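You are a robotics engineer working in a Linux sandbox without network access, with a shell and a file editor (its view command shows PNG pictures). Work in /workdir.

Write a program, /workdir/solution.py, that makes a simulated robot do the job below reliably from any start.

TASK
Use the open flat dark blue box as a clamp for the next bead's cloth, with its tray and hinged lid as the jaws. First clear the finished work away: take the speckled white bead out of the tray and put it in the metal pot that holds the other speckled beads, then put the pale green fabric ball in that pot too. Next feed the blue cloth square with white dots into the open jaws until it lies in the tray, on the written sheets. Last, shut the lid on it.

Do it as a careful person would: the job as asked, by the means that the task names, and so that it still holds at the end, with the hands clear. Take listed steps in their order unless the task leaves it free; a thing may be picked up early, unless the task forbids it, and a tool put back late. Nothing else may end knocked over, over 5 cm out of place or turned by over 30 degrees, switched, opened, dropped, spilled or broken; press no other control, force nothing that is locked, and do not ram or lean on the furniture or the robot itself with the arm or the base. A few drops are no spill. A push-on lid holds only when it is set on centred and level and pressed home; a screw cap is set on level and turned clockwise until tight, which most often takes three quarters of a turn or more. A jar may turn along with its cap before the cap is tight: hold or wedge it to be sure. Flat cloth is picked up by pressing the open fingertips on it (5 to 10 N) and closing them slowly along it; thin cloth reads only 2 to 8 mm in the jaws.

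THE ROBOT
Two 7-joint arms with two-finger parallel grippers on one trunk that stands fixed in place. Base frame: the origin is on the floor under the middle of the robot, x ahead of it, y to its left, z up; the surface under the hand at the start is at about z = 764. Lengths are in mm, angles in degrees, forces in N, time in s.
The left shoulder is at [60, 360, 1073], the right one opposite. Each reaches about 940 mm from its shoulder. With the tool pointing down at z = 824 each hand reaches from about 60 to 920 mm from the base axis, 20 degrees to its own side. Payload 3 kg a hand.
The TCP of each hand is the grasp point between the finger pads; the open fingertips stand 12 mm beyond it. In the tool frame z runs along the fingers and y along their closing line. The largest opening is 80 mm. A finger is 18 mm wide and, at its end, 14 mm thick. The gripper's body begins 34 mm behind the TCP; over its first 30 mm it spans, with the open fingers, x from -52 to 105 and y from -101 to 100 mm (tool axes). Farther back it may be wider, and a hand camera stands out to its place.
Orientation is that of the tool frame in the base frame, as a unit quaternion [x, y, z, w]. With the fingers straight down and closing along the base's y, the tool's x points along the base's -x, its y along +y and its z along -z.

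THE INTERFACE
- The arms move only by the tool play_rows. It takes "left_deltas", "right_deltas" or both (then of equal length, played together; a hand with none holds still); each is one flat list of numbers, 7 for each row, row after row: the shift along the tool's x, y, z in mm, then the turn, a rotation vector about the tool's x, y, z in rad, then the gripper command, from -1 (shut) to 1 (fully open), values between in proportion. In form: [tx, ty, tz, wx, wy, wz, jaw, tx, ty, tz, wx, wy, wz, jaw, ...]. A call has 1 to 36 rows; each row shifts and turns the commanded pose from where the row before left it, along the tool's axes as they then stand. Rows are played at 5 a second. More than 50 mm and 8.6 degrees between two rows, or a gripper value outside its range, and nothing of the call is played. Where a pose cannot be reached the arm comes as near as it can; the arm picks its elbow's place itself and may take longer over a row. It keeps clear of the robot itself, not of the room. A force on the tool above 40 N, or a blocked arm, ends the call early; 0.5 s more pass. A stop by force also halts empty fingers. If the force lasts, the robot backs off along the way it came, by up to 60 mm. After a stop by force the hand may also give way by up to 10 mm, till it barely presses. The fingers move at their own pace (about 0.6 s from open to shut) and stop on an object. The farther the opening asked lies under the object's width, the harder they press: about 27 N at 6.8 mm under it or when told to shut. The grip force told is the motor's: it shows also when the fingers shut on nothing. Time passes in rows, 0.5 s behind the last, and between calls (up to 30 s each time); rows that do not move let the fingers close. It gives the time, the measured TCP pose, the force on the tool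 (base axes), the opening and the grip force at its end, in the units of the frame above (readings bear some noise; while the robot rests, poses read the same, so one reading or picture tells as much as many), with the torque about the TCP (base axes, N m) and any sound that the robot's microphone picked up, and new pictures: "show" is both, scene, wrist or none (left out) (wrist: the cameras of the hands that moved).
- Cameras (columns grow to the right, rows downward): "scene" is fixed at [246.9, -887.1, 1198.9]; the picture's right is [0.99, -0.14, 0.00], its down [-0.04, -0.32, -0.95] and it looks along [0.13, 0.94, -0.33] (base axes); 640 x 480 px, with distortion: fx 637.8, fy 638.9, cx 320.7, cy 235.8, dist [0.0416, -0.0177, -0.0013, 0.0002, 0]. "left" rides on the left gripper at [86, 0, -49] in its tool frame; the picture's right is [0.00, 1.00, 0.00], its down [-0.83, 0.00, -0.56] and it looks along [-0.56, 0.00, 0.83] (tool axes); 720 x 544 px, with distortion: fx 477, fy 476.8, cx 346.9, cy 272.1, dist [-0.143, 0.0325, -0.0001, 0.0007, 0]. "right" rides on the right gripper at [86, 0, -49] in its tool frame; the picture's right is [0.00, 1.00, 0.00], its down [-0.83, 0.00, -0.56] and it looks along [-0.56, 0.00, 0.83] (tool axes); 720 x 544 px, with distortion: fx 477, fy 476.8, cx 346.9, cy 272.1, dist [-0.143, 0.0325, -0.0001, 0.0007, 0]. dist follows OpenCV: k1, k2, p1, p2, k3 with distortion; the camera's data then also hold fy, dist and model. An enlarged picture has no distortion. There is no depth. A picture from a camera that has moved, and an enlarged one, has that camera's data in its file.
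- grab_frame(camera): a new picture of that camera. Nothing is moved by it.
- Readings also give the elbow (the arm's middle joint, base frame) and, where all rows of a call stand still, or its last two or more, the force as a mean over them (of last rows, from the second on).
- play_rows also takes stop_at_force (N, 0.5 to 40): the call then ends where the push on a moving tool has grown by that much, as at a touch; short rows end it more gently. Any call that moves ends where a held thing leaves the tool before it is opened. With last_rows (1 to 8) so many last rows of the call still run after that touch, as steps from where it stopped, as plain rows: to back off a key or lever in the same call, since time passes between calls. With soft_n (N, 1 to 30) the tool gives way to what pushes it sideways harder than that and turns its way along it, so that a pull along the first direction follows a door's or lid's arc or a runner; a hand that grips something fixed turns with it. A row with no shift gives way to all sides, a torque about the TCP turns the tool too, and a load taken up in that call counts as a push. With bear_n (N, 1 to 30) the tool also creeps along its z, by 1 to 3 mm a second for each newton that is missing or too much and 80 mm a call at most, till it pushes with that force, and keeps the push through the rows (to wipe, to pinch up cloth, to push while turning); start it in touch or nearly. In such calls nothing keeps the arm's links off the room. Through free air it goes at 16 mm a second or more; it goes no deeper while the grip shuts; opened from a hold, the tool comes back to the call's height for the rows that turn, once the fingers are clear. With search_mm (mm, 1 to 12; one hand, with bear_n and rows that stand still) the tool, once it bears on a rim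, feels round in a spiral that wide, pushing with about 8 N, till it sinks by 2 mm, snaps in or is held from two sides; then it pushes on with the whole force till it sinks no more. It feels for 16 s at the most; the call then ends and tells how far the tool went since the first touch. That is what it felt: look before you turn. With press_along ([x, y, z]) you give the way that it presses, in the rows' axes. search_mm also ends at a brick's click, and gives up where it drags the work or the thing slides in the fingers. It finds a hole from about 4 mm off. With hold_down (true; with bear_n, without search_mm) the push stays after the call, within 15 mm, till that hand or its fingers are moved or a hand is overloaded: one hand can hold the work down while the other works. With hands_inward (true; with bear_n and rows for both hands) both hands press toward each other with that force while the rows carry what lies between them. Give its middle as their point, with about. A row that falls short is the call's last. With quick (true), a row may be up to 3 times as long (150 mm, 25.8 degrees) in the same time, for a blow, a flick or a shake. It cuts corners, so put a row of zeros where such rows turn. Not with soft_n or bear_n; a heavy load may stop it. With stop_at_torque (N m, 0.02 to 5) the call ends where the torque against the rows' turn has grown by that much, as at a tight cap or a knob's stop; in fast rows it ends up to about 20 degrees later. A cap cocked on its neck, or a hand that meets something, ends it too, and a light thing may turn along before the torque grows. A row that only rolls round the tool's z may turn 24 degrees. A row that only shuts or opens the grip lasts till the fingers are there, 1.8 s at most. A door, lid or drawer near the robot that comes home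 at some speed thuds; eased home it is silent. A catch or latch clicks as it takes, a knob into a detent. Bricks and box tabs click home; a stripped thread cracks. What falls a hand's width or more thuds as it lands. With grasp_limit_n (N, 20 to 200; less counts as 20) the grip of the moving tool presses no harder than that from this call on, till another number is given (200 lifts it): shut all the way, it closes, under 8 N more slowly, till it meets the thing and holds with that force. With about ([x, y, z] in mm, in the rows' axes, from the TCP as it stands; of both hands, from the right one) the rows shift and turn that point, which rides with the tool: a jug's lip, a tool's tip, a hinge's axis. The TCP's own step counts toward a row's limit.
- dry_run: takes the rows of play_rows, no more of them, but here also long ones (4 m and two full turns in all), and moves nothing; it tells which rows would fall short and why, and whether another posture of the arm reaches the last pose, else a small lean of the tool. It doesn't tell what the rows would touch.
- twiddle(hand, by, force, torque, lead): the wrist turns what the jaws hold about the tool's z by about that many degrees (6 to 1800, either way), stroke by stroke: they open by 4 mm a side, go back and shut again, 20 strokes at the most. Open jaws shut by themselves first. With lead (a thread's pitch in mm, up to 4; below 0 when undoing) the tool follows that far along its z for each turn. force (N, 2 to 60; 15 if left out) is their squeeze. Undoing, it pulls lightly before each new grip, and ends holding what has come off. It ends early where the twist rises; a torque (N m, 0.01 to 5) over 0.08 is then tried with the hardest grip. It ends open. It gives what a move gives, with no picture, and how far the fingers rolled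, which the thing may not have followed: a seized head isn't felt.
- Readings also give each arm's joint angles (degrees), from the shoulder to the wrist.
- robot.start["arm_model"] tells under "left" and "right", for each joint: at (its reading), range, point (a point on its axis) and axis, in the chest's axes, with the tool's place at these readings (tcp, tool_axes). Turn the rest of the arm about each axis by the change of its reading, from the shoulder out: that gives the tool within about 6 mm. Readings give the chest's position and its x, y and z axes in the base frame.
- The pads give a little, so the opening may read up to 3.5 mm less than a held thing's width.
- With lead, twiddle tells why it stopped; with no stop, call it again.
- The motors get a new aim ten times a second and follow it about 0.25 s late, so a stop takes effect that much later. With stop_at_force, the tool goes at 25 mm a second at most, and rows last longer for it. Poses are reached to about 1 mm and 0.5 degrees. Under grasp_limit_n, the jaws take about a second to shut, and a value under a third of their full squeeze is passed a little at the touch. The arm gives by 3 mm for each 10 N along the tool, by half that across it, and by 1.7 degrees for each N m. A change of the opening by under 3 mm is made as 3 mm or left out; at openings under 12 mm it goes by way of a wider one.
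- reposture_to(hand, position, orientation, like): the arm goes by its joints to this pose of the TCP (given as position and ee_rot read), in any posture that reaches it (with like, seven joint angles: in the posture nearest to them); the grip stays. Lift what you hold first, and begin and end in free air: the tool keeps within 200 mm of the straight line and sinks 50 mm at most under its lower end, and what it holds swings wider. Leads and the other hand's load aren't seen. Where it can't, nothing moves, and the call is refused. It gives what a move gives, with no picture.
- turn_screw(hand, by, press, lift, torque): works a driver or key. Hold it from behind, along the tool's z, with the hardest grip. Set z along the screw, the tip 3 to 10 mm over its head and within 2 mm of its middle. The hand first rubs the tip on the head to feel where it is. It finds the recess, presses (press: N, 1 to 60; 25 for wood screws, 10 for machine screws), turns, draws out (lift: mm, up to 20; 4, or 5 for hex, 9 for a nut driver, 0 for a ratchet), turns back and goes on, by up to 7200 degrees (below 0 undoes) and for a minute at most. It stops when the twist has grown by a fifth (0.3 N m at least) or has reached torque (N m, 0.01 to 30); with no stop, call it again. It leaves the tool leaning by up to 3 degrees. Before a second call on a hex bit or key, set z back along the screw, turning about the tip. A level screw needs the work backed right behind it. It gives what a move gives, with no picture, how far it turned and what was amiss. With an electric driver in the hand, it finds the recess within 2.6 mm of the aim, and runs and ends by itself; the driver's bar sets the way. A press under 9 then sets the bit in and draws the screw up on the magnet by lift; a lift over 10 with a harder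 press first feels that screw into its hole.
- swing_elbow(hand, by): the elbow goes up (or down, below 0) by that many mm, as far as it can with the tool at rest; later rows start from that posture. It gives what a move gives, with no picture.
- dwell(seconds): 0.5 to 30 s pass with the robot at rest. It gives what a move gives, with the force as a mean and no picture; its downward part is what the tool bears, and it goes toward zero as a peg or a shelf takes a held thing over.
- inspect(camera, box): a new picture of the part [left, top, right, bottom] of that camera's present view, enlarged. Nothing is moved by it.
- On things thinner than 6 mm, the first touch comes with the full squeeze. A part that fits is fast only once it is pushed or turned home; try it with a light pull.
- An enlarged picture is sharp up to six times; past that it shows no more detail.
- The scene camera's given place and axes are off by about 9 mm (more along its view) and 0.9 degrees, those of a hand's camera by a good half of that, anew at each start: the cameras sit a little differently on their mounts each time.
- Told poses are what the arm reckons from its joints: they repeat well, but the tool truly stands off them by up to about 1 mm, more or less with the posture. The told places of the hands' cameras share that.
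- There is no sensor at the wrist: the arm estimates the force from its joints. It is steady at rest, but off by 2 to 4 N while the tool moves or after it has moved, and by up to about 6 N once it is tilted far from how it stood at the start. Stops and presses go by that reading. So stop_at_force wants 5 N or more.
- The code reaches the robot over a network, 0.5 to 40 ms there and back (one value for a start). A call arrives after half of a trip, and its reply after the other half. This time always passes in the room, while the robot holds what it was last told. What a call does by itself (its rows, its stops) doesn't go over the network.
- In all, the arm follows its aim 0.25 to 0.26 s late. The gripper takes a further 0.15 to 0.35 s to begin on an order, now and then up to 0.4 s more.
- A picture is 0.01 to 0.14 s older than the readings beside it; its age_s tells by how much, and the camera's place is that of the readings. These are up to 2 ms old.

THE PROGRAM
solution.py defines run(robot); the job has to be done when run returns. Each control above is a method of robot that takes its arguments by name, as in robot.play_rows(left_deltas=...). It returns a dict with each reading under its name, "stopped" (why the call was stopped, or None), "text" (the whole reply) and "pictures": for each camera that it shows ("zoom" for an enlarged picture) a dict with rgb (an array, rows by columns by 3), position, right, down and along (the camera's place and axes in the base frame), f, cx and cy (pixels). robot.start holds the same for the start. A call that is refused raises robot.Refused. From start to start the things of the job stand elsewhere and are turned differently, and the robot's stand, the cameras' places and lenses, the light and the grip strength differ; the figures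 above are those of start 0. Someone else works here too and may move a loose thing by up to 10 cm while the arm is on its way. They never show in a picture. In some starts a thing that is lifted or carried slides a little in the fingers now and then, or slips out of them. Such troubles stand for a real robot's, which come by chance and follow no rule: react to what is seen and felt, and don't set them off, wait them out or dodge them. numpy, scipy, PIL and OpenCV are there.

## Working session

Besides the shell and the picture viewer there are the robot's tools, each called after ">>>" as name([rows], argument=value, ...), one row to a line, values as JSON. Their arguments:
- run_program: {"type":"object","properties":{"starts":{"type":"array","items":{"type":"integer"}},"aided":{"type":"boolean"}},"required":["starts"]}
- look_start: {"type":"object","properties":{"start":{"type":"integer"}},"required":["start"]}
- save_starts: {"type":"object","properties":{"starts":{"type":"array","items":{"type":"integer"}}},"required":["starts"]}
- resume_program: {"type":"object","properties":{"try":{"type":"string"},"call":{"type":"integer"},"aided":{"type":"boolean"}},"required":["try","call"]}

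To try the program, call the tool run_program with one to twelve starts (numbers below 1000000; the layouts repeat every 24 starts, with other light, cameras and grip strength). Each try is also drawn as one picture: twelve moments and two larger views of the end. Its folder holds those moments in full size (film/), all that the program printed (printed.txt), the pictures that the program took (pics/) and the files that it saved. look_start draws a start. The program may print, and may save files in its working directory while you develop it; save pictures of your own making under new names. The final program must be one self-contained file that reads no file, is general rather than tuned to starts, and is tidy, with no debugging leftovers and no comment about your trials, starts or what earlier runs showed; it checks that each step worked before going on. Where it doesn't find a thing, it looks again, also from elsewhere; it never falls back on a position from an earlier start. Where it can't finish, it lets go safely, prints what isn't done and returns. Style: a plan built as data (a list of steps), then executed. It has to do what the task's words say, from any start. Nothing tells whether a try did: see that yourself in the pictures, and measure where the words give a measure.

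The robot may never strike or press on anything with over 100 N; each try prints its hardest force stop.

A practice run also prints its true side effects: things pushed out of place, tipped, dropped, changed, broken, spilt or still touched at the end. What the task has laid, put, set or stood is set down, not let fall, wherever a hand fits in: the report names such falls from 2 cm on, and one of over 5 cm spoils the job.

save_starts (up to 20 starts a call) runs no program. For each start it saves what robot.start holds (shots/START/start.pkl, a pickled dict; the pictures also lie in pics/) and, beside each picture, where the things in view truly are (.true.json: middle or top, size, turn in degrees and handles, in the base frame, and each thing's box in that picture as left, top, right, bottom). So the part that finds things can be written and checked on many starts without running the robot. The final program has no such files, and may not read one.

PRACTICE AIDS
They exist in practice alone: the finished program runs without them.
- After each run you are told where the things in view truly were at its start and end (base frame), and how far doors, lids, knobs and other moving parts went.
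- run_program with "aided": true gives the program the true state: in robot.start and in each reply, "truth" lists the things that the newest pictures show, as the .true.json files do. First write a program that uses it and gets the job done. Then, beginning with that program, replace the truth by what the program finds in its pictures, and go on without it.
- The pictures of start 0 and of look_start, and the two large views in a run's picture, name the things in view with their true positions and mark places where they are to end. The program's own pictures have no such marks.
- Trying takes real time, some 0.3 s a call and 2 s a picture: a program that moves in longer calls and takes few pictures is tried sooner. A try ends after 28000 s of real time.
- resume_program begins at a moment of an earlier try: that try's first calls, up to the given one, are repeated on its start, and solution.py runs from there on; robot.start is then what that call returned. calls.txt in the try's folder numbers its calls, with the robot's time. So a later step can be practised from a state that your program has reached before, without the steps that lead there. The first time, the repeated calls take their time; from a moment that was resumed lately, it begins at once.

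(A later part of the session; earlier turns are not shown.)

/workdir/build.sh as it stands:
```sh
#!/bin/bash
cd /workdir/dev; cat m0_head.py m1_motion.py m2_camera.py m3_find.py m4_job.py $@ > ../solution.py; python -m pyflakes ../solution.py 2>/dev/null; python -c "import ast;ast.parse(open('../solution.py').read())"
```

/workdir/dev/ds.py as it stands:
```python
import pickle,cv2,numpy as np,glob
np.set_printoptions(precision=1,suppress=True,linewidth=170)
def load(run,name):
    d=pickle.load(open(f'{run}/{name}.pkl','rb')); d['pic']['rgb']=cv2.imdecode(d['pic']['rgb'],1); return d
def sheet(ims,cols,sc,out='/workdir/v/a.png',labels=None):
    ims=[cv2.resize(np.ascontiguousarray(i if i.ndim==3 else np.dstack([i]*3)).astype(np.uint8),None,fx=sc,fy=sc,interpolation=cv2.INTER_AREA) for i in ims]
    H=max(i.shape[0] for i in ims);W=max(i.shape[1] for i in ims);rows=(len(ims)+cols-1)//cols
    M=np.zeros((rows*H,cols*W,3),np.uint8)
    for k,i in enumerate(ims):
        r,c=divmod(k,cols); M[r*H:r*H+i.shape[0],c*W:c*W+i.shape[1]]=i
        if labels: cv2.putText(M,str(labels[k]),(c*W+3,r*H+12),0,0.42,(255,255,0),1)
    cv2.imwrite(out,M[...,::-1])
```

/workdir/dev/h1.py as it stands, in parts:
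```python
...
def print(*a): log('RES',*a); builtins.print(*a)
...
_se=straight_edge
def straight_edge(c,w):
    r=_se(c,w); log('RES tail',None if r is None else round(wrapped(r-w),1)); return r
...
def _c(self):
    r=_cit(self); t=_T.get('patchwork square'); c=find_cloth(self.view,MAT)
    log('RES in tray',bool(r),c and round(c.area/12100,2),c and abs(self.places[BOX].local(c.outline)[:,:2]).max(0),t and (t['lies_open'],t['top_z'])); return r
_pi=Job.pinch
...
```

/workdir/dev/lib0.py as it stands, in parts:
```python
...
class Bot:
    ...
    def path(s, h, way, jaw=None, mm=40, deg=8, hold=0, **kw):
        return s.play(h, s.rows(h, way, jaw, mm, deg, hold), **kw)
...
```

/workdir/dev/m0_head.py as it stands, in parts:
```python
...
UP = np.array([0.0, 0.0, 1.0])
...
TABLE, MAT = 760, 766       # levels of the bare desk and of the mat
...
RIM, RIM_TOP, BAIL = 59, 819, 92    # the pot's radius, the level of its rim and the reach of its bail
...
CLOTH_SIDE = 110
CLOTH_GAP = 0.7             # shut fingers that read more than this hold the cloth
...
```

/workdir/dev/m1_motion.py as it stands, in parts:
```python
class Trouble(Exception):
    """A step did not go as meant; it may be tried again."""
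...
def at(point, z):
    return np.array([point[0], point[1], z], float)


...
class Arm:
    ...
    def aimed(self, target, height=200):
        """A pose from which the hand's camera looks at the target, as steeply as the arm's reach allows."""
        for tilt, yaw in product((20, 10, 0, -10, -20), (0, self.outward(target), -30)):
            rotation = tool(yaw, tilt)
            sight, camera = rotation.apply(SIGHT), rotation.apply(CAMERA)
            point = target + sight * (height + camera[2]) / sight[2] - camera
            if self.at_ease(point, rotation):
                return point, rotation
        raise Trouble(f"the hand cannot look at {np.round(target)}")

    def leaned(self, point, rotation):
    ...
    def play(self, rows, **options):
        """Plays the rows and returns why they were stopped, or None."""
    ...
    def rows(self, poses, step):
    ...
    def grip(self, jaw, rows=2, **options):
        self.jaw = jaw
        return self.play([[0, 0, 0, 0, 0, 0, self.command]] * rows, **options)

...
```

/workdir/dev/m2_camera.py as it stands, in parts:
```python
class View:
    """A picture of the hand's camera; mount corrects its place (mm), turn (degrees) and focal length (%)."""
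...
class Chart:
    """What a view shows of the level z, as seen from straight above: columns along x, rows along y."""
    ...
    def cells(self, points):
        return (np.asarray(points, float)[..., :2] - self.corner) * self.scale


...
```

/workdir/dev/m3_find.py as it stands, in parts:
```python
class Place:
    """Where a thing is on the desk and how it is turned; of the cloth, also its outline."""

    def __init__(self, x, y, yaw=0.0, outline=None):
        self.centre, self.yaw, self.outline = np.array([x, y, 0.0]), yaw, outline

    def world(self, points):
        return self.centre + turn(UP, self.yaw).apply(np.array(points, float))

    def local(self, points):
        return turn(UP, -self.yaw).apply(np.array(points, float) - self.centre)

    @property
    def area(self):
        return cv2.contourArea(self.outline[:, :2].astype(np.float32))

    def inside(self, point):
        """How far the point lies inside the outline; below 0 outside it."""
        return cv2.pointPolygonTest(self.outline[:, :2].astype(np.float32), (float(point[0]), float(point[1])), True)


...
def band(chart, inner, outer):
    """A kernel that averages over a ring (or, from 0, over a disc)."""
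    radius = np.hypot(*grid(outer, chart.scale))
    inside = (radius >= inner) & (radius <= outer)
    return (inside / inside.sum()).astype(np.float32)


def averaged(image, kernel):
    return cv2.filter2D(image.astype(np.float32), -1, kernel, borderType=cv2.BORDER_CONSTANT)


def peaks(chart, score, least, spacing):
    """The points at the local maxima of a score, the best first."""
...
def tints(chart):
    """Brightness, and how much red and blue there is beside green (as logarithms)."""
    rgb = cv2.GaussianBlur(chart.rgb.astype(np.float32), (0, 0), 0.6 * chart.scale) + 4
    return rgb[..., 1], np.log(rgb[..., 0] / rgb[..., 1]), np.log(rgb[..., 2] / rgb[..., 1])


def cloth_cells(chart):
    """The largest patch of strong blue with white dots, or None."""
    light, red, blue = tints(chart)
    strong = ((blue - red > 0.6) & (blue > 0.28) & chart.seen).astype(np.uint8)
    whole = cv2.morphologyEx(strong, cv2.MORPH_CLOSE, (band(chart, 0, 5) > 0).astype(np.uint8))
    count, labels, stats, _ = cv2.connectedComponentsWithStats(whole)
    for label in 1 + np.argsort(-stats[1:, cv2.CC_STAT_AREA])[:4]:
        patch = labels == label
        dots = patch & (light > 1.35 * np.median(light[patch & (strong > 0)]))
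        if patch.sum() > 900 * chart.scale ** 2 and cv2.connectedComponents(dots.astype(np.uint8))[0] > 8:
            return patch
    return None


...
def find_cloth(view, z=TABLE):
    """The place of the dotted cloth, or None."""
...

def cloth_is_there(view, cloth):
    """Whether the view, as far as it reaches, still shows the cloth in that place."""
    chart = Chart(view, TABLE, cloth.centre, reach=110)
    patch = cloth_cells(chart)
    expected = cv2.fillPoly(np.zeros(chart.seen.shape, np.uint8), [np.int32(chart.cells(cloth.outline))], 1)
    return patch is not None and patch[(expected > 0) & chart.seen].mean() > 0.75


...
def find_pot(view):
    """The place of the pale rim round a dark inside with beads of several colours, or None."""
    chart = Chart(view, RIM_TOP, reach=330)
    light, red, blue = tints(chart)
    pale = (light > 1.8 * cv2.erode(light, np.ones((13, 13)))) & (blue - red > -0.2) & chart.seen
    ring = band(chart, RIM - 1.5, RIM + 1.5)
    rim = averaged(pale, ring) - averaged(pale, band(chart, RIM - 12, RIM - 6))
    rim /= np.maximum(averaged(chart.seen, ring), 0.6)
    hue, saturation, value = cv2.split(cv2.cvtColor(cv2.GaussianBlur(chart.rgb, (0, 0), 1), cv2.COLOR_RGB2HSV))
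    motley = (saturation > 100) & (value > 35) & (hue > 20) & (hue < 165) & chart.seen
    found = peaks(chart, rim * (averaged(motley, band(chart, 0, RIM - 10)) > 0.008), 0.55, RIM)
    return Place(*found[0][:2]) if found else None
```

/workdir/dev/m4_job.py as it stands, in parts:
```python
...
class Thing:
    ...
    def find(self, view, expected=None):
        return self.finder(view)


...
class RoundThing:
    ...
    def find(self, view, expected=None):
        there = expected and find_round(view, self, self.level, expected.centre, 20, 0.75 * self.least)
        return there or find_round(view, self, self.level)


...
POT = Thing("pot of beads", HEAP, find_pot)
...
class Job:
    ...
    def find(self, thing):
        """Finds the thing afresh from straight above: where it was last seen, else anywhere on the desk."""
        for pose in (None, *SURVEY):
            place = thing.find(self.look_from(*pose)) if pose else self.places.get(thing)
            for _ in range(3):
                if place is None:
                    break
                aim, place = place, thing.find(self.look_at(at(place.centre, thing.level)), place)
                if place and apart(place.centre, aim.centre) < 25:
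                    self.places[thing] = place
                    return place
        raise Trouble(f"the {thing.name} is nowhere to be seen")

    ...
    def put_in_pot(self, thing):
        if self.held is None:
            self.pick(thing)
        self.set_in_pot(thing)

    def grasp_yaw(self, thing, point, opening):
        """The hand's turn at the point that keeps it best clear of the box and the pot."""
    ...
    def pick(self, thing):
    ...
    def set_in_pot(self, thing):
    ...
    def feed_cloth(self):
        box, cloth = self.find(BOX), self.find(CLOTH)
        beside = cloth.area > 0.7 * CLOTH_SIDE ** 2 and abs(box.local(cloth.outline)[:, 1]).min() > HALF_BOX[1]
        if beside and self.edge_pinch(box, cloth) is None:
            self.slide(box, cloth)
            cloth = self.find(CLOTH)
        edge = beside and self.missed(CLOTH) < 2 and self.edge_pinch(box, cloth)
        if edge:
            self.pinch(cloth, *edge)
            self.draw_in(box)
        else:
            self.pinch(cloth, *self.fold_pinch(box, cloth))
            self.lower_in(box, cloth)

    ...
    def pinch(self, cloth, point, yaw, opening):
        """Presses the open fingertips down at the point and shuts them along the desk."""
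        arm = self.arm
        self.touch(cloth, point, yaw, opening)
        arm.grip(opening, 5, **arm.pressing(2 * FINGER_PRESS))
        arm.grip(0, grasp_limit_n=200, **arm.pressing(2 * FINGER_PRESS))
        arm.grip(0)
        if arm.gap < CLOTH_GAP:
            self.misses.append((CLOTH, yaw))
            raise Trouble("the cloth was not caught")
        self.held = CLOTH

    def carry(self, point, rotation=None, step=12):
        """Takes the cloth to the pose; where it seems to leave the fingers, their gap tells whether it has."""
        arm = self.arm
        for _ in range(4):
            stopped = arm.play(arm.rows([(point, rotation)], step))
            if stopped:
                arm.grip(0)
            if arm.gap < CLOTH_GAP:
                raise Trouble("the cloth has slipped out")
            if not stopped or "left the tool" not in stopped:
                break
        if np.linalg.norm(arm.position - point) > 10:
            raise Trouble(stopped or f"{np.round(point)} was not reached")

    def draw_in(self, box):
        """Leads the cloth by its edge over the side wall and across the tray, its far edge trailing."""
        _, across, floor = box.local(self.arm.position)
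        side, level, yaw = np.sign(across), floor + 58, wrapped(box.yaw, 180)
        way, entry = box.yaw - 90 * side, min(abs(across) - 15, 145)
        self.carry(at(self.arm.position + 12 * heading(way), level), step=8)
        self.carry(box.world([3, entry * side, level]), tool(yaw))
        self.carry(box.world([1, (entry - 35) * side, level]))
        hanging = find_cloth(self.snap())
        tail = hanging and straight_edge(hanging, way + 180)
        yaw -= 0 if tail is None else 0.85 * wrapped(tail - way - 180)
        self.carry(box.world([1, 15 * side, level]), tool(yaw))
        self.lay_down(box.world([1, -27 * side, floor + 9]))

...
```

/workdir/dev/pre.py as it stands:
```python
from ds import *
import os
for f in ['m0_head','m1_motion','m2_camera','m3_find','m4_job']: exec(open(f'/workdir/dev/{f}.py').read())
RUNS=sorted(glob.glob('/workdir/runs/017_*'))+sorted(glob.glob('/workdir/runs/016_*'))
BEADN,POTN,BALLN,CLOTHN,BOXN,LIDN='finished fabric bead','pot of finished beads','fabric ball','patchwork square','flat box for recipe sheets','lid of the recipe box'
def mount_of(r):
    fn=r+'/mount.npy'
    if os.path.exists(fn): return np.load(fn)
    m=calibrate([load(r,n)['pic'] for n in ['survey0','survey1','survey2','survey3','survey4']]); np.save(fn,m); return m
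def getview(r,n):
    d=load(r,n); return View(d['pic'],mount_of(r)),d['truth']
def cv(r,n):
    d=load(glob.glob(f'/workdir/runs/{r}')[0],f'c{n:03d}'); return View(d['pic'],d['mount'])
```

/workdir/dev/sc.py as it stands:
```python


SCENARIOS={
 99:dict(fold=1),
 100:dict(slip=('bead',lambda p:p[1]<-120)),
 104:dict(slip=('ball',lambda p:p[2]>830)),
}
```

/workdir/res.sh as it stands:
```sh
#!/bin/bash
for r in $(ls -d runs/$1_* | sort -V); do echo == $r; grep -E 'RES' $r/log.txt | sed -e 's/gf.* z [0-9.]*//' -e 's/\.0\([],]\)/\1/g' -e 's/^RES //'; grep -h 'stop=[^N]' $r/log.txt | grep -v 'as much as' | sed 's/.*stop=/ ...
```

View /workdir/v/a.png

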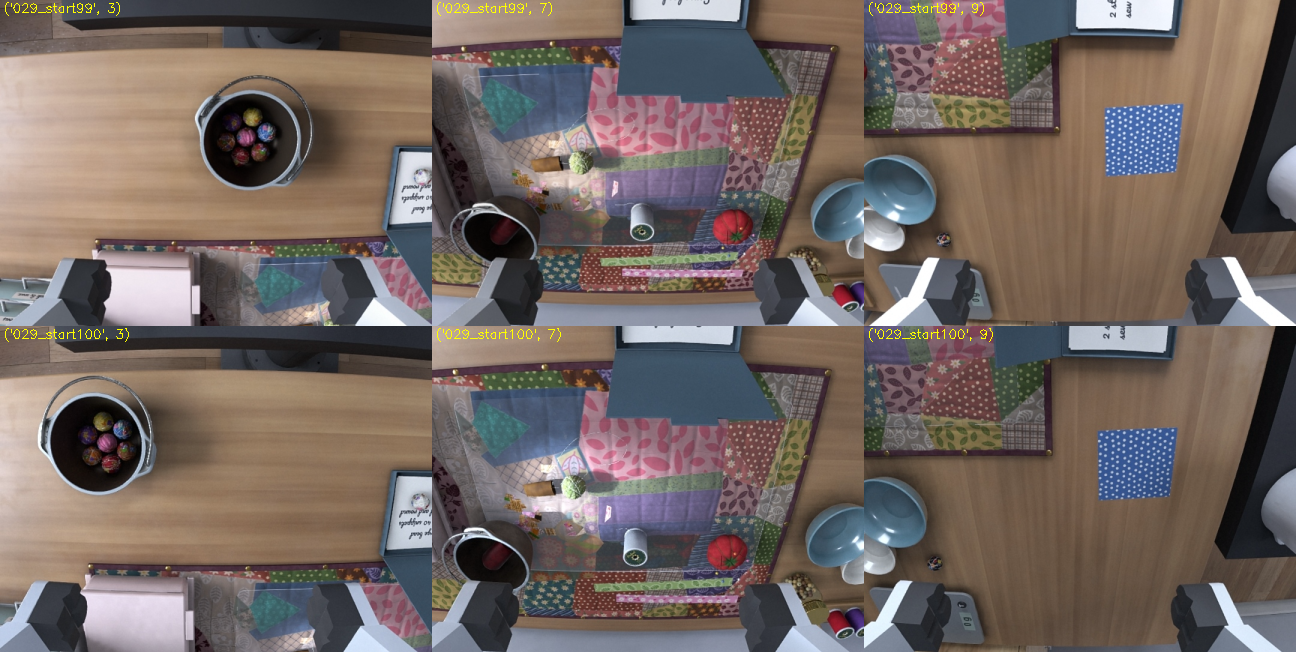

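```bash
cd /workdir && ./res.sh 029 | grep -E '==|pinch|tray|SLIP|lid'; cd dev; cat > t.py <<'EOF'
from pre import *
import re
from multiprocessing import Pool
def stats(view):
    chart = Chart(view, RIM_TOP, reach=330)
    light, red, blue = tints(chart)
    pale = (light > 1.8 * cv2.erode(light, np.ones((13, 13)))) & (blue - red > -0.2) & chart.seen
    ring = band(chart, RIM - 1.5, RIM + 1.5)
    rim = averaged(pale, ring) - averaged(pale, band(chart, RIM - 12, RIM - 6))
    rim /= np.maximum(averaged(chart.seen, ring), 0.6)
    hue, saturation, value = cv2.split(cv2.cvtColor(cv2.GaussianBlur(chart.rgb, (0, 0), 1), cv2.COLOR_RGB2HSV))
    out=[]
    for p in peaks(chart,rim,0.42,RIM):
        c=np.round(chart.cells(p)).astype(int); yy,xx=np.mgrid[:rim.shape[0],:rim.shape[1]]; r=np.hypot(xx-c[0],yy-c[1])
        ins=(r<RIM-6)&chart.seen; rg=(abs(r-RIM)<1.5)&chart.seen
        if ins.sum()<10: continue
        v=(saturation>100)&(value>35)&ins
        h=[(v&(hue>=a)&(hue<b)).sum()/ (r<RIM-6).sum() for a,b in ((20,45),(45,90),(90,120),(120,165))]
        dark=np.percentile(light[ins],30)/np.median(light[rg])
        out.append((p[:2],rim[c[1],c[0]],dark,np.array(h)*100,ins.sum()/(r<RIM-6).sum()))
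    return out
def job(f):
    r,n=os.path.dirname(f),os.path.basename(f)[:-4]
    d=load(r,n)
    if 'mount' not in d: return []
    return [(r[14:],n,d['stack'][1:4])+o for o in stats(View(d['pic'],d['mount']))]
fs=[f for f in sorted(glob.glob('/workdir/runs/0[12]*/c0*.pkl'))]
print(len(fs))
with Pool(os.cpu_count()) as P: R=sum(P.map(job,fs),[])
pickle.dump(R,open('/tmp/pot.pkl','wb'))
EOF
nproc; time python t.py
```

```text
== runs/029_start96
pinch [372.4 347.8] 4 41 gap 1.7
feed the dotted cloth into the tray: [373. 340. 831.] was not reached
in tray False 0.43 [ 93.8 220.4] (0.63, 774.0)
pinch [360.3 351.7] -23 56 gap 2.0
in tray True 0.17 [54.1 31.1] (0.34, 786.0)
lid felt at 786.2
== runs/029_start97
pinch [372.9 247.4] 4 41 gap 1.8
feed the dotted cloth into the tray: [374. 240. 831.] was not reached
in tray False 0.4 [ 92. 208.] (0.63, 774.0)
pinch [364.  240.7] -27 56 gap 4.4
feed the dotted cloth into the tray: [365. 243. 865.] was not reached
in tray False 0.19 [ 90.  202.4] (0.37, 775.0)
pinch [371.  242.2] 93 56 gap 2.8
feed the dotted cloth into the tray: [372. 245. 853.] was not reached
in tray False 0.1 [ 57.1 210.5] (0.22, 779.0)
pinch [375.9 249.5] 63 56 gap 4.0
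feed the dotted cloth into the tray: [380. 251. 832.] was not reached
in tray False None None (0.14, 770.0)
feed the dotted cloth into the tray: the dotted cloth is nowhere to be seen
in tray False None None (0.14, 770.0)
feed the dotted cloth into the tray: the dotted cloth is nowhere to be seen
in tray False None None (0.14, 770.0)
Not done: feed the dotted cloth into the tray; shut the lid
== runs/029_start99
Not done: put the white bead in the pot of beads; put the green ball in the pot of beads; feed the dotted cloth into the tray; shut the lid
== runs/029_start100
Not done: put the white bead in the pot of beads; put the green ball in the pot of beads; feed the dotted cloth into the tray; shut the lid
== runs/029_start104
SLIP [ 245.2 -138.4  836.7] 0.0
pinch [371.1 246.3] 4 41 gap 1.8
feed the dotted cloth into the tray: [371. 238. 831.] was not reached
in tray False 0.45 [ 98.  223.7] (0.67, 771.0)
pinch [367.2 247.7] -27 56 gap 2.1
feed the dotted cloth into the tray: [368. 250. 864.] was not reached
in tray False 0.14 [ 92.2 218.8] (0.33, 775.0)
pinch [347.4 261.7] 64 56 gap 55.9
feed the dotted cloth into the tray: the cloth is no longer under the hand
in tray False 0.14 [ 91.8 219.4] (0.33, 775.0)
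pinch [347.3 261.7] 64 56 gap 55.9
feed the dotted cloth into the tray: the cloth is no longer under the hand
in tray False 0.14 [ 92.2 218.9] (0.33, 775.0)
pinch [347.8 261.6] 64 56 gap 55.9
feed the dotted cloth into the tray: the cloth is no longer under the hand
in tray False 0.14 [ 92.1 219.7] (0.33, 775.0)
pinch [347.5 261.7] 64 56 gap 55.9
feed the dotted cloth into the tray: the cloth is no longer under the hand
in tray False 0.14 [ 91.8 219. ] (0.33, 775.0)
Not done: feed the dotted cloth into the tray; shut the lid
== runs/029_start105
pinch [374.3 345. ] 4 41 gap 1.9
feed the dotted cloth into the tray: [375. 337. 831.] was not reached
in tray False 0.48 [ 97.9 221.4] (0.65, 771.0)
pinch [371.6 345.1] 96 56 gap 2.2
feed the dotted cloth into the tray: [373. 347. 860.] was not reached
in tray False 0.23 [ 77.8 212.3] (0.38, 775.0)
pinch [372.6 343. ] -24 56 gap 2.2
feed the dotted cloth into the tray: [373. 344. 840.] was not reached
in tray False 0.1 [ 64.1 195.7] (0.2, 776.0)
pinch [369.5 349.1] 66 56 gap 2.6
feed the dotted cloth into the tray: [372. 352. 839.] was not reached
in tray False None None (0.1, 771.0)
feed the dotted cloth into the tray: the dotted cloth is nowhere to be seen
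in tray False None None (0.1, 771.0)
feed the dotted cloth into the tray: the dotted cloth is nowhere to be seen
in tray False None None (0.1, 771.0)
Not done: feed the dotted cloth into the tray; shut the lid
2
467
real	0m27.985s
user	0m48.009s
sys	0m6.701s
```

```bash
cd /workdir/dev && cat > t2.py <<'EOF'
import pickle,numpy as np
np.set_printoptions(precision=1,suppress=True,linewidth=170)
R=pickle.load(open('/tmp/pot.pkl','rb'))
T=[r for r in R if r[3][0]<450 and r[3][1]<-50]; F=[r for r in R if r not in T] if 0 else [r for r in R if not(r[3][0]<450 and r[3][1]<-50)]
print(len(T),len(F))
def show(L):
    for r in L: print(r[0],r[1],r[2][1][:10],r[3],'rim %.2f dark %.2f'%(r[4],r[5]),r[6],'seen %.2f'%r[7])
print('true: lowest rim'); show(sorted(T,key=lambda r:r[4])[:8])
print('true: brightest'); show(sorted(T,key=lambda r:-r[5])[:6])
print('true: 2nd hue'); show(sorted(T,key=lambda r:np.sort(r[6])[-2])[:14])
print('false'); show(sorted(F,key=lambda r:-r[4])[:24])
EOF
python t2.py
```

```text
111 69
true: lowest rim
019_start600006 c068 lid_is_shu [344.8 -85.7] rim 0.42 dark 0.07 [0. 0. 0. 0.] seen 0.11
027_start50 c005 survey [ 391.7 -288.1] rim 0.45 dark 0.07 [0.1 0.  0.  0. ] seen 0.09
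029_start99 c005 survey [ 330.  -225.5] rim 0.48 dark 0.08 [0.1 0.  0.  0. ] seen 0.14
019_start5021 c013 find [ 373.2 -107.9] rim 0.50 dark 0.11 [0.3 0.  0.4 0. ] seen 0.21
026_start40012 c020 put_in_pot [ 307.2 -406.5] rim 0.62 dark 0.07 [1.7 0.1 1.3 1.6] seen 0.35
026_start40012 c034 put_in_pot [ 308.1 -406.1] rim 0.62 dark 0.07 [1.4 0.1 0.7 0.3] seen 0.35
019_start40012 c034 put_in_pot [ 308.2 -406.4] rim 0.64 dark 0.07 [1.5 0.1 0.3 0.6] seen 0.36
019_start7015 c013 find [ 390.4 -100.5] rim 0.66 dark 0.08 [2.6 0.  0.9 1.4] seen 0.48
true: brightest
019_start5021 c003 survey [ 374.8 -109.6] rim 0.92 dark 0.13 [2.3 0.  0.9 0.7] seen 1.00
019_start600006 c005 survey [354.3 -84.4] rim 0.90 dark 0.13 [3.2 0.  2.4 3.4] seen 0.94
019_start600006 c003 survey [351.7 -91.3] rim 0.91 dark 0.13 [2.8 0.  1.5 3.8] seen 1.00
029_start105 c005 survey [ 390.6 -262.5] rim 0.69 dark 0.13 [2.9 0.  0.  1.1] seen 0.34
019_start5021 c005 survey [ 373.4 -109.5] rim 0.98 dark 0.13 [2.6 0.  1.7 0.7] seen 1.00
019_start7015 c003 survey [ 388.8 -106.4] rim 0.96 dark 0.12 [4.2 0.  2.1 2.7] seen 1.00
true: 2nd hue
019_start600006 c068 lid_is_shu [344.8 -85.7] rim 0.42 dark 0.07 [0. 0. 0. 0.] seen 0.11
029_start99 c005 survey [ 330.  -225.5] rim 0.48 dark 0.08 [0.1 0.  0.  0. ] seen 0.14
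027_start50 c005 survey [ 391.7 -288.1] rim 0.45 dark 0.07 [0.1 0.  0.  0. ] seen 0.09
029_start96 c035 put_in_pot [ 269.8 -279.2] rim 0.82 dark 0.08 [1.4 0.  0.  0. ] seen 0.51
027_start48 c035 put_in_pot [ 271.  -281.8] rim 0.76 dark 0.10 [2.  0.  0.2 0.1] seen 0.43
029_start96 c041 find [ 268.4 -279.9] rim 0.96 dark 0.09 [2.1 0.  0.3 0.1] seen 1.00
019_start5021 c013 find [ 373.2 -107.9] rim 0.50 dark 0.11 [0.3 0.  0.4 0. ] seen 0.21
027_start48 c020 put_in_pot [ 270.5 -281.4] rim 0.76 dark 0.10 [2.6 0.  0.3 0.1] seen 0.43
029_start96 c020 put_in_pot [ 269.7 -279.1] rim 0.81 dark 0.08 [1.7 0.  0.3 0.1] seen 0.49
019_start5021 c039 find [ 374.3 -107.8] rim 0.94 dark 0.10 [1.3 0.  0.3 0.3] seen 1.00
019_start168 c034 put_in_pot [ 274.4 -278.5] rim 0.73 dark 0.10 [2.  0.1 0.4 0.4] seen 0.42
026_start168 c034 put_in_pot [ 274.3 -279.2] rim 0.74 dark 0.09 [1.9 0.  0.3 0.4] seen 0.42
019_start2018 c034 put_in_pot [ 386.4 -293.5] rim 0.93 dark 0.09 [1.7 0.  0.6 0. ] seen 0.79
019_start40012 c034 put_in_pot [ 308.2 -406.4] rim 0.64 dark 0.07 [1.5 0.1 0.3 0.6] seen 0.36
false
027_start49 c005 survey [ 768.8 -212. ] rim 0.90 dark 0.08 [0. 0. 0. 0.] seen 0.69
019_start3003 c005 survey [ 767.8 -210.2] rim 0.87 dark 0.08 [0. 0. 0. 0.] seen 0.65
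027_start75 c005 survey [ 771.1 -204.8] rim 0.85 dark 0.08 [0. 0. 0. 0.] seen 0.60
029_start97 c005 survey [ 777.8 -208.8] rim 0.85 dark 0.06 [0. 0. 0. 0.] seen 0.56
029_start104 c005 survey [ 766.4 -200.4] rim 0.84 dark 0.08 [0. 0. 0. 0.] seen 0.59
027_start49 c007 survey [ 765.1 -207.3] rim 0.83 dark 0.08 [0. 0. 0. 0.] seen 0.50
019_start1009 c005 survey [ 772.  -206.2] rim 0.82 dark 0.09 [0. 0. 0. 0.] seen 0.57
018_start147 c005 survey [ 772.9 -211. ] rim 0.81 dark 0.07 [0. 0. 0. 0.] seen 0.61
029_start100 c005 survey [ 780.3 -213.5] rim 0.80 dark 0.07 [0. 0. 0. 0.] seen 0.59
019_start3003 c007 survey [ 767.3 -206.8] rim 0.80 dark 0.09 [0. 0. 0. 0.] seen 0.50
019_start7015 c007 survey [ 768.6 -156.8] rim 0.79 dark 0.08 [0. 0. 0. 0.] seen 0.44
019_start1009 c007 survey [ 769.3 -207.8] rim 0.78 dark 0.07 [0. 0. 0. 0.] seen 0.43
029_start97 c007 survey [ 771.8 -215.5] rim 0.77 dark 0.06 [0. 0. 0. 0.] seen 0.42
019_start2018 c007 survey [ 771. -159.] rim 0.77 dark 0.05 [0. 0. 0. 0.] seen 0.41
029_start99 c005 survey [ 772.  -200.5] rim 0.77 dark 0.06 [0. 0. 0. 0.] seen 0.53
029_start104 c007 survey [ 770.9 -200.4] rim 0.76 dark 0.06 [0. 0. 0. 0.] seen 0.41
018_start147 c007 survey [ 770.7 -212.1] rim 0.76 dark 0.07 [0. 0. 0. 0.] seen 0.47
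029_start105 c007 survey [ 765.4 -115.8] rim 0.75 dark 0.05 [0. 0. 0. 0.] seen 0.41
027_start75 c007 survey [ 774.9 -205.9] rim 0.73 dark 0.06 [0. 0. 0. 0.] seen 0.37
029_start100 c007 survey [ 775.1 -219.8] rim 0.73 dark 0.07 [0. 0. 0. 0.] seen 0.41
027_start75 c028 find [ 773.8 -208.3] rim 0.72 dark 0.06 [0. 0. 0. 0.] seen 0.46
029_start96 c007 survey [ 770.3 -109.2] rim 0.72 dark 0.06 [0. 0. 0. 0.] seen 0.35
029_start99 c007 survey [ 775.8 -204.1] rim 0.71 dark 0.05 [0. 0. 0. 0.] seen 0.37
029_start97 c028 find [ 771.6 -207.7] rim 0.71 dark 0.05 [0. 0. 0. 0.] seen 0.41
```

```bash
cd /workdir/dev && cat >> t2.py <<'EOF'
print('false with hue'); show(sorted([r for r in F if r[6].sum()>0.05],key=lambda r:-r[4])[:24])
print('true least hue'); show(sorted([r for r in T if r[4]>0.55],key=lambda r:r[6].sum())[:8])
EOF
python t2.py | sed -n '/false with hue/,$p'
```

```text
false with hue
029_start99 c009 survey [723.2 343.6] rim 0.65 dark 0.62 [ 0.   0.  18.8  0. ] seen 0.97
029_start100 c009 survey [738.  338.2] rim 0.64 dark 0.71 [ 0.   0.  24.1  0. ] seen 0.85
026_start40012 c009 survey [739.5 356.3] rim 0.62 dark 0.69 [ 0.   0.  25.3  0. ] seen 0.87
019_start40012 c009 survey [740.4 352.4] rim 0.60 dark 0.68 [ 0.   0.  24.2  0. ] seen 0.85
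019_start1009 c009 survey [725.2 335.4] rim 0.57 dark 0.67 [0.  0.  5.6 0. ] seen 0.93
029_start99 c007 survey [726.8 342.9] rim 0.54 dark 0.53 [ 0.   0.  21.8  0. ] seen 0.93
019_start3003 c009 survey [726.2 332.4] rim 0.49 dark 0.74 [0.  0.  7.4 0. ] seen 0.95
027_start50 c009 survey [728.6 398.1] rim 0.47 dark 0.70 [ 0.   0.  39.7  0. ] seen 0.84
018_start147 c009 survey [731.3 334.6] rim 0.47 dark 0.72 [0.  0.  4.7 0. ] seen 0.89
019_start2018 c009 survey [724.3 383.4] rim 0.44 dark 0.75 [0.  0.  1.3 0. ] seen 0.89
019_start3003 c041 find [509.1  53.2] rim 0.42 dark 1.00 [0.  0.  0.1 0. ] seen 0.55
true least hue
029_start96 c035 put_in_pot [ 269.8 -279.2] rim 0.82 dark 0.08 [1.4 0.  0.  0. ] seen 0.51
019_start5021 c039 find [ 374.3 -107.8] rim 0.94 dark 0.10 [1.3 0.  0.3 0.3] seen 1.00
029_start96 c020 put_in_pot [ 269.7 -279.1] rim 0.81 dark 0.08 [1.7 0.  0.3 0.1] seen 0.49
027_start48 c035 put_in_pot [ 271.  -281.8] rim 0.76 dark 0.10 [2.  0.  0.2 0.1] seen 0.43
019_start2018 c034 put_in_pot [ 386.4 -293.5] rim 0.93 dark 0.09 [1.7 0.  0.6 0. ] seen 0.79
026_start40012 c034 put_in_pot [ 308.1 -406.1] rim 0.62 dark 0.07 [1.4 0.1 0.7 0.3] seen 0.35
029_start96 c041 find [ 268.4 -279.9] rim 0.96 dark 0.09 [2.1 0.  0.3 0.1] seen 1.00
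029_start105 c041 find [ 385.2 -255. ] rim 1.00 dark 0.06 [0.9 0.  0.  1.6] seen 1.00
```

```bash
cd /workdir/dev && python - <<'EOF'
s=open('m3_find.py').read()
old=s[s.index("    found = peaks(chart, rim * (averaged(motley"):]
new='''    dark = (light < 0.3 * np.percentile(light[chart.seen], 95)) & chart.seen
    disc = band(chart, 0, RIM - 8)
    filled = (averaged(motley, disc) > 0.005) & (averaged(dark, disc) > 0.25 * averaged(chart.seen, disc))
    found = peaks(chart, rim * filled, 0.55, RIM)
    return Place(*found[0][:2]) if found else None
'''
s=s.replace(old,new)
s=s.replace('''    @property
    def area(self):
        return cv2.contourArea(self.outline[:, :2].astype(np.float32))
''','''    @property
    def spread_out(self):
        return cv2.contourArea(self.outline[:, :2].astype(np.float32)) > 0.7 * CLOTH_SIDE ** 2
''')
old=s[s.index("def cloth_is_there"):s.index("def straight_edge")]
new='''def cloth_misfit(view, cloth):
    chart = Chart(view, TABLE, cloth.centre, reach=110)
    patch = cloth_cells(chart)
    if patch is None:
        return 9
    expected = cv2.fillPoly(np.zeros(chart.seen.shape, np.uint8), [np.int32(chart.cells(cloth.outline))], 1)
    slack = (band(chart, 0, 5 if cloth.spread_out else 20) > 0).astype(np.uint8)
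    amiss = np.where(patch, 1 - cv2.dilate(expected, slack), cv2.erode(expected, slack))
    return amiss[chart.seen].sum() / expected[chart.seen].sum()


def cloth_is_there(view, cloth):
    """Whether the view, as far as it reaches, still shows the cloth in that place."""
    return cloth_misfit(view, cloth) < 0.05


'''
s=s.replace(old,new)
open('m3_find.py','w').write(s)

s=open('m1_motion.py').read()
s=s.replace('''as steeply as the arm's reach allows."""''','''as steeply as the arm's reach allows, or None."""''')
s=s.replace('''        raise Trouble(f"the hand cannot look at {np.round(target)}")
''','''        return None
''')
open('m1_motion.py','w').write(s)

s=open('m4_job.py').read()
s=s.replace('''                if place is None:
                    break
''','''                if not (place and self.arm.aimed(at(place.centre, thing.level))):
                    break
''')
s=s.replace('''            self.pick(thing)
        self.set_in_pot(thing)''','''            self.pick(thing)
        else:
            self.find(POT)
        self.set_in_pot(thing)''')
s=s.replace("cloth.area > 0.7 * CLOTH_SIDE ** 2 and","cloth.spread_out and")
s=s.replace('''        arm.grip(0)
        if arm.gap < CLOTH_GAP:
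            self.misses''','''        arm.grip(0)
        arm.play(arm.rows([(arm.position + 12 * UP, None)], 6))     # takes the push off
        if arm.gap < CLOTH_GAP:
            self.misses''')
old=s[s.index("        for _ in range(4):\n            stopped = arm.play"):s.index("    def draw_in")]
new='''        for _ in range(4):
            stopped = arm.play(arm.rows([(point, rotation)], step))
            if stopped:
                arm.grip(0)
            if arm.gap < CLOTH_GAP:
                raise Trouble("the cloth has slipped out")
            if stopped and "left the tool" not in stopped:
                raise Trouble(stopped)
            if not stopped and np.linalg.norm(arm.position - point) < 10:
                return
        raise Trouble(f"{np.round(point)} was not reached")

'''
s=s.replace(old,new)
open('m4_job.py','w').write(s)
s=open('h1.py').read()
s=s.replace("round(c.area/12100,2)","round(cv2.contourArea(c.outline[:,:2].astype(np.float32))/12100,2)")
open('h1.py','w').write(s)
EOF
cat > t.py <<'EOF'
from pre import *
from multiprocessing import Pool
def job(f):
    r,n=os.path.dirname(f),os.path.basename(f)[:-4]
    d=load(r,n)
    if 'mount' not in d: return None
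    p=find_pot(View(d['pic'],d['mount']))
    return (r[14:],n,d['stack'][1:4],p and p.centre[:2])
fs=[f for f in sorted(glob.glob('/workdir/runs/0[12]*/c*.pkl'))]
with Pool(2) as P: R=[r for r in P.map(job,fs) if r]
old={(r[0],r[1]) for r in pickle.load(open('/tmp/pot.pkl','rb')) if r[3][0]<450 and r[3][1]<-50 and r[4]>0.55}
print('false',[r for r in R if r[3] is not None and not(r[3][0]<450 and r[3][1]<-50)])
print('lost',[r for r in R if r[3] is None and (r[0],r[1]) in old], 'found',sum(r[3] is not None for r in R),len(old))
# cloth hover check
for r in sorted(glob.glob('/workdir/runs/02[679]_*')):
    last=None
    for f in sorted(glob.glob(r+'/c*.pkl')):
        d=load(r,os.path.basename(f)[:-4]); v=View(d['pic'],d['mount'])
        if d['stack'][1]=='touch':
            c=find_cloth(last); out=[]
            for sh in ((0,0),(10,0),(-10,0),(0,10),(0,-10),(30,0),(0,30)):
                s=np.array([*sh,0.]); out.append(round(cloth_misfit(v,Place(*(c.centre+s)[:2],c.yaw,c.outline+s)),3))
            print(r[-12:],f[-8:],d['stack'][2],c.spread_out,[float(o) for o in out])
        last=v
EOF
python t.py
```

```text
false []
lost [] found 113 107
/027_start48 c056.pkl slide True [0.0, 0.058, 0.119, 0.084, 0.096, 0.421, 0.436]
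/027_start48 c067.pkl pinch True [0.0, 0.074, 0.105, 0.067, 0.112, 0.372, 0.423]
/027_start49 c056.pkl slide True [0.0, 0.094, 0.081, 0.056, 0.119, 0.453, 0.402]
/027_start49 c067.pkl pinch True [0.0, 0.063, 0.115, 0.079, 0.099, 0.416, 0.437]
/027_start49 c082.pkl pinch True [0.0, 0.085, 0.157, 0.082, 0.101, 0.589, 0.53]
/027_start50 c047.pkl pinch True [0.0, 0.073, 0.105, 0.073, 0.103, 0.342, 0.426]
/027_start50 c074.pkl pinch False [0.0, 0.0, 0.0, 0.0, 0.027, 0.075, 0.058]
/027_start75 c047.pkl pinch True [0.0, 0.073, 0.098, 0.09, 0.084, 0.415, 0.446]
/027_start75 c062.pkl pinch False [0.0, 0.0, 0.0, 0.0, 0.0, 0.139, 0.189]
/027_start75 c077.pkl pinch False [0.0, 0.0, 0.0, 0.0, 0.0, 0.193, 0.166]
029_start104 c060.pkl pinch True [0.0, 0.054, 0.124, 0.074, 0.104, 0.355, 0.433]
029_start104 c080.pkl pinch False [0.0, 0.0, 0.0, 0.0, 0.0, 0.109, 0.183]
029_start104 c098.pkl pinch False [0.0, 0.0, 0.0, 0.0, 0.0, 0.144, 0.125]
029_start104 c108.pkl pinch False [0.0, 0.0, 0.0, 0.0, 0.0, 0.135, 0.127]
029_start104 c118.pkl pinch False [0.0, 0.0, 0.0, 0.0, 0.0, 0.148, 0.123]
029_start104 c128.pkl pinch False [0.0, 0.0, 0.0, 0.0, 0.0, 0.146, 0.119]
029_start105 c047.pkl pinch True [0.0, 0.065, 0.115, 0.065, 0.115, 0.432, 0.425]
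029_start105 c067.pkl pinch False [0.0, 0.0, 0.0, 0.0, 0.0, 0.114, 0.151]
029_start105 c085.pkl pinch False [0.0, 0.0, 0.0, 0.0, 0.0, 0.127, 0.124]
029_start105 c103.pkl pinch False [0.0, 0.0, 0.0, 0.0, 0.006, 0.188, 0.219]
/029_start96 c047.pkl pinch True [0.0, 0.074, 0.103, 0.086, 0.092, 0.413, 0.444]
/029_start96 c067.pkl pinch False [0.0, 0.0, 0.0, 0.0, 0.0, 0.113, 0.183]
/029_start97 c047.pkl pinch True [0.0, 0.07, 0.111, 0.065, 0.116, 0.374, 0.424]
/029_start97 c067.pkl pinch False [0.0, 0.0, 0.0, 0.0, 0.0, 0.121, 0.235]
/029_start97 c085.pkl pinch False [0.0, 0.0, 0.0, 0.0, 0.002, 0.187, 0.153]
/029_start97 c103.pkl pinch False [0.0, 0.0, 0.0, 0.0, 0.004, 0.348, 0.169]
```

```bash
cd /workdir/dev && python - <<'EOF'
s=open('m3_find.py').read()
old=s[s.index("def cloth_misfit"):s.index("def straight_edge")]
new='''def cloth_is_there(view, cloth):
    """Whether the view, as far as it reaches, still shows the cloth in that place."""
    chart = Chart(view, TABLE, cloth.centre, reach=110)
    patch = cloth_cells(chart)
    if patch is None:
        return False
    expected = cv2.fillPoly(np.zeros(chart.seen.shape, np.uint8), [np.int32(chart.cells(cloth.outline))], 1)
    slack = (band(chart, 0, 5 if cloth.spread_out else 20) > 0).astype(np.uint8)
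    amiss = np.where(patch, 1 - cv2.dilate(expected, slack), cv2.erode(expected, slack))
    return amiss[chart.seen].sum() < 0.04 * expected[chart.seen].sum()


'''
s=s.replace(old,new)
open('m3_find.py','w').write(s)
open('sc.py','w').write("\n\nSCENARIOS={\n 99:dict(fold=1),\n 100:dict(slip=('bead',lambda p:p[1]<-120)),\n}\n")
EOF
grep -n "misfit\|\.area" m*_[a-n]*.py | grep -v old; cd .. && ./build.sh sc.py h1.py
```

```text
m3_find.py:107:    def misfit(pose, gap):
m3_find.py:114:        guess = minimize(misfit, guess, (gap,), "Nelder-Mead", options={"initial_simplex": simplex, "xatol": 0.05}).x
```

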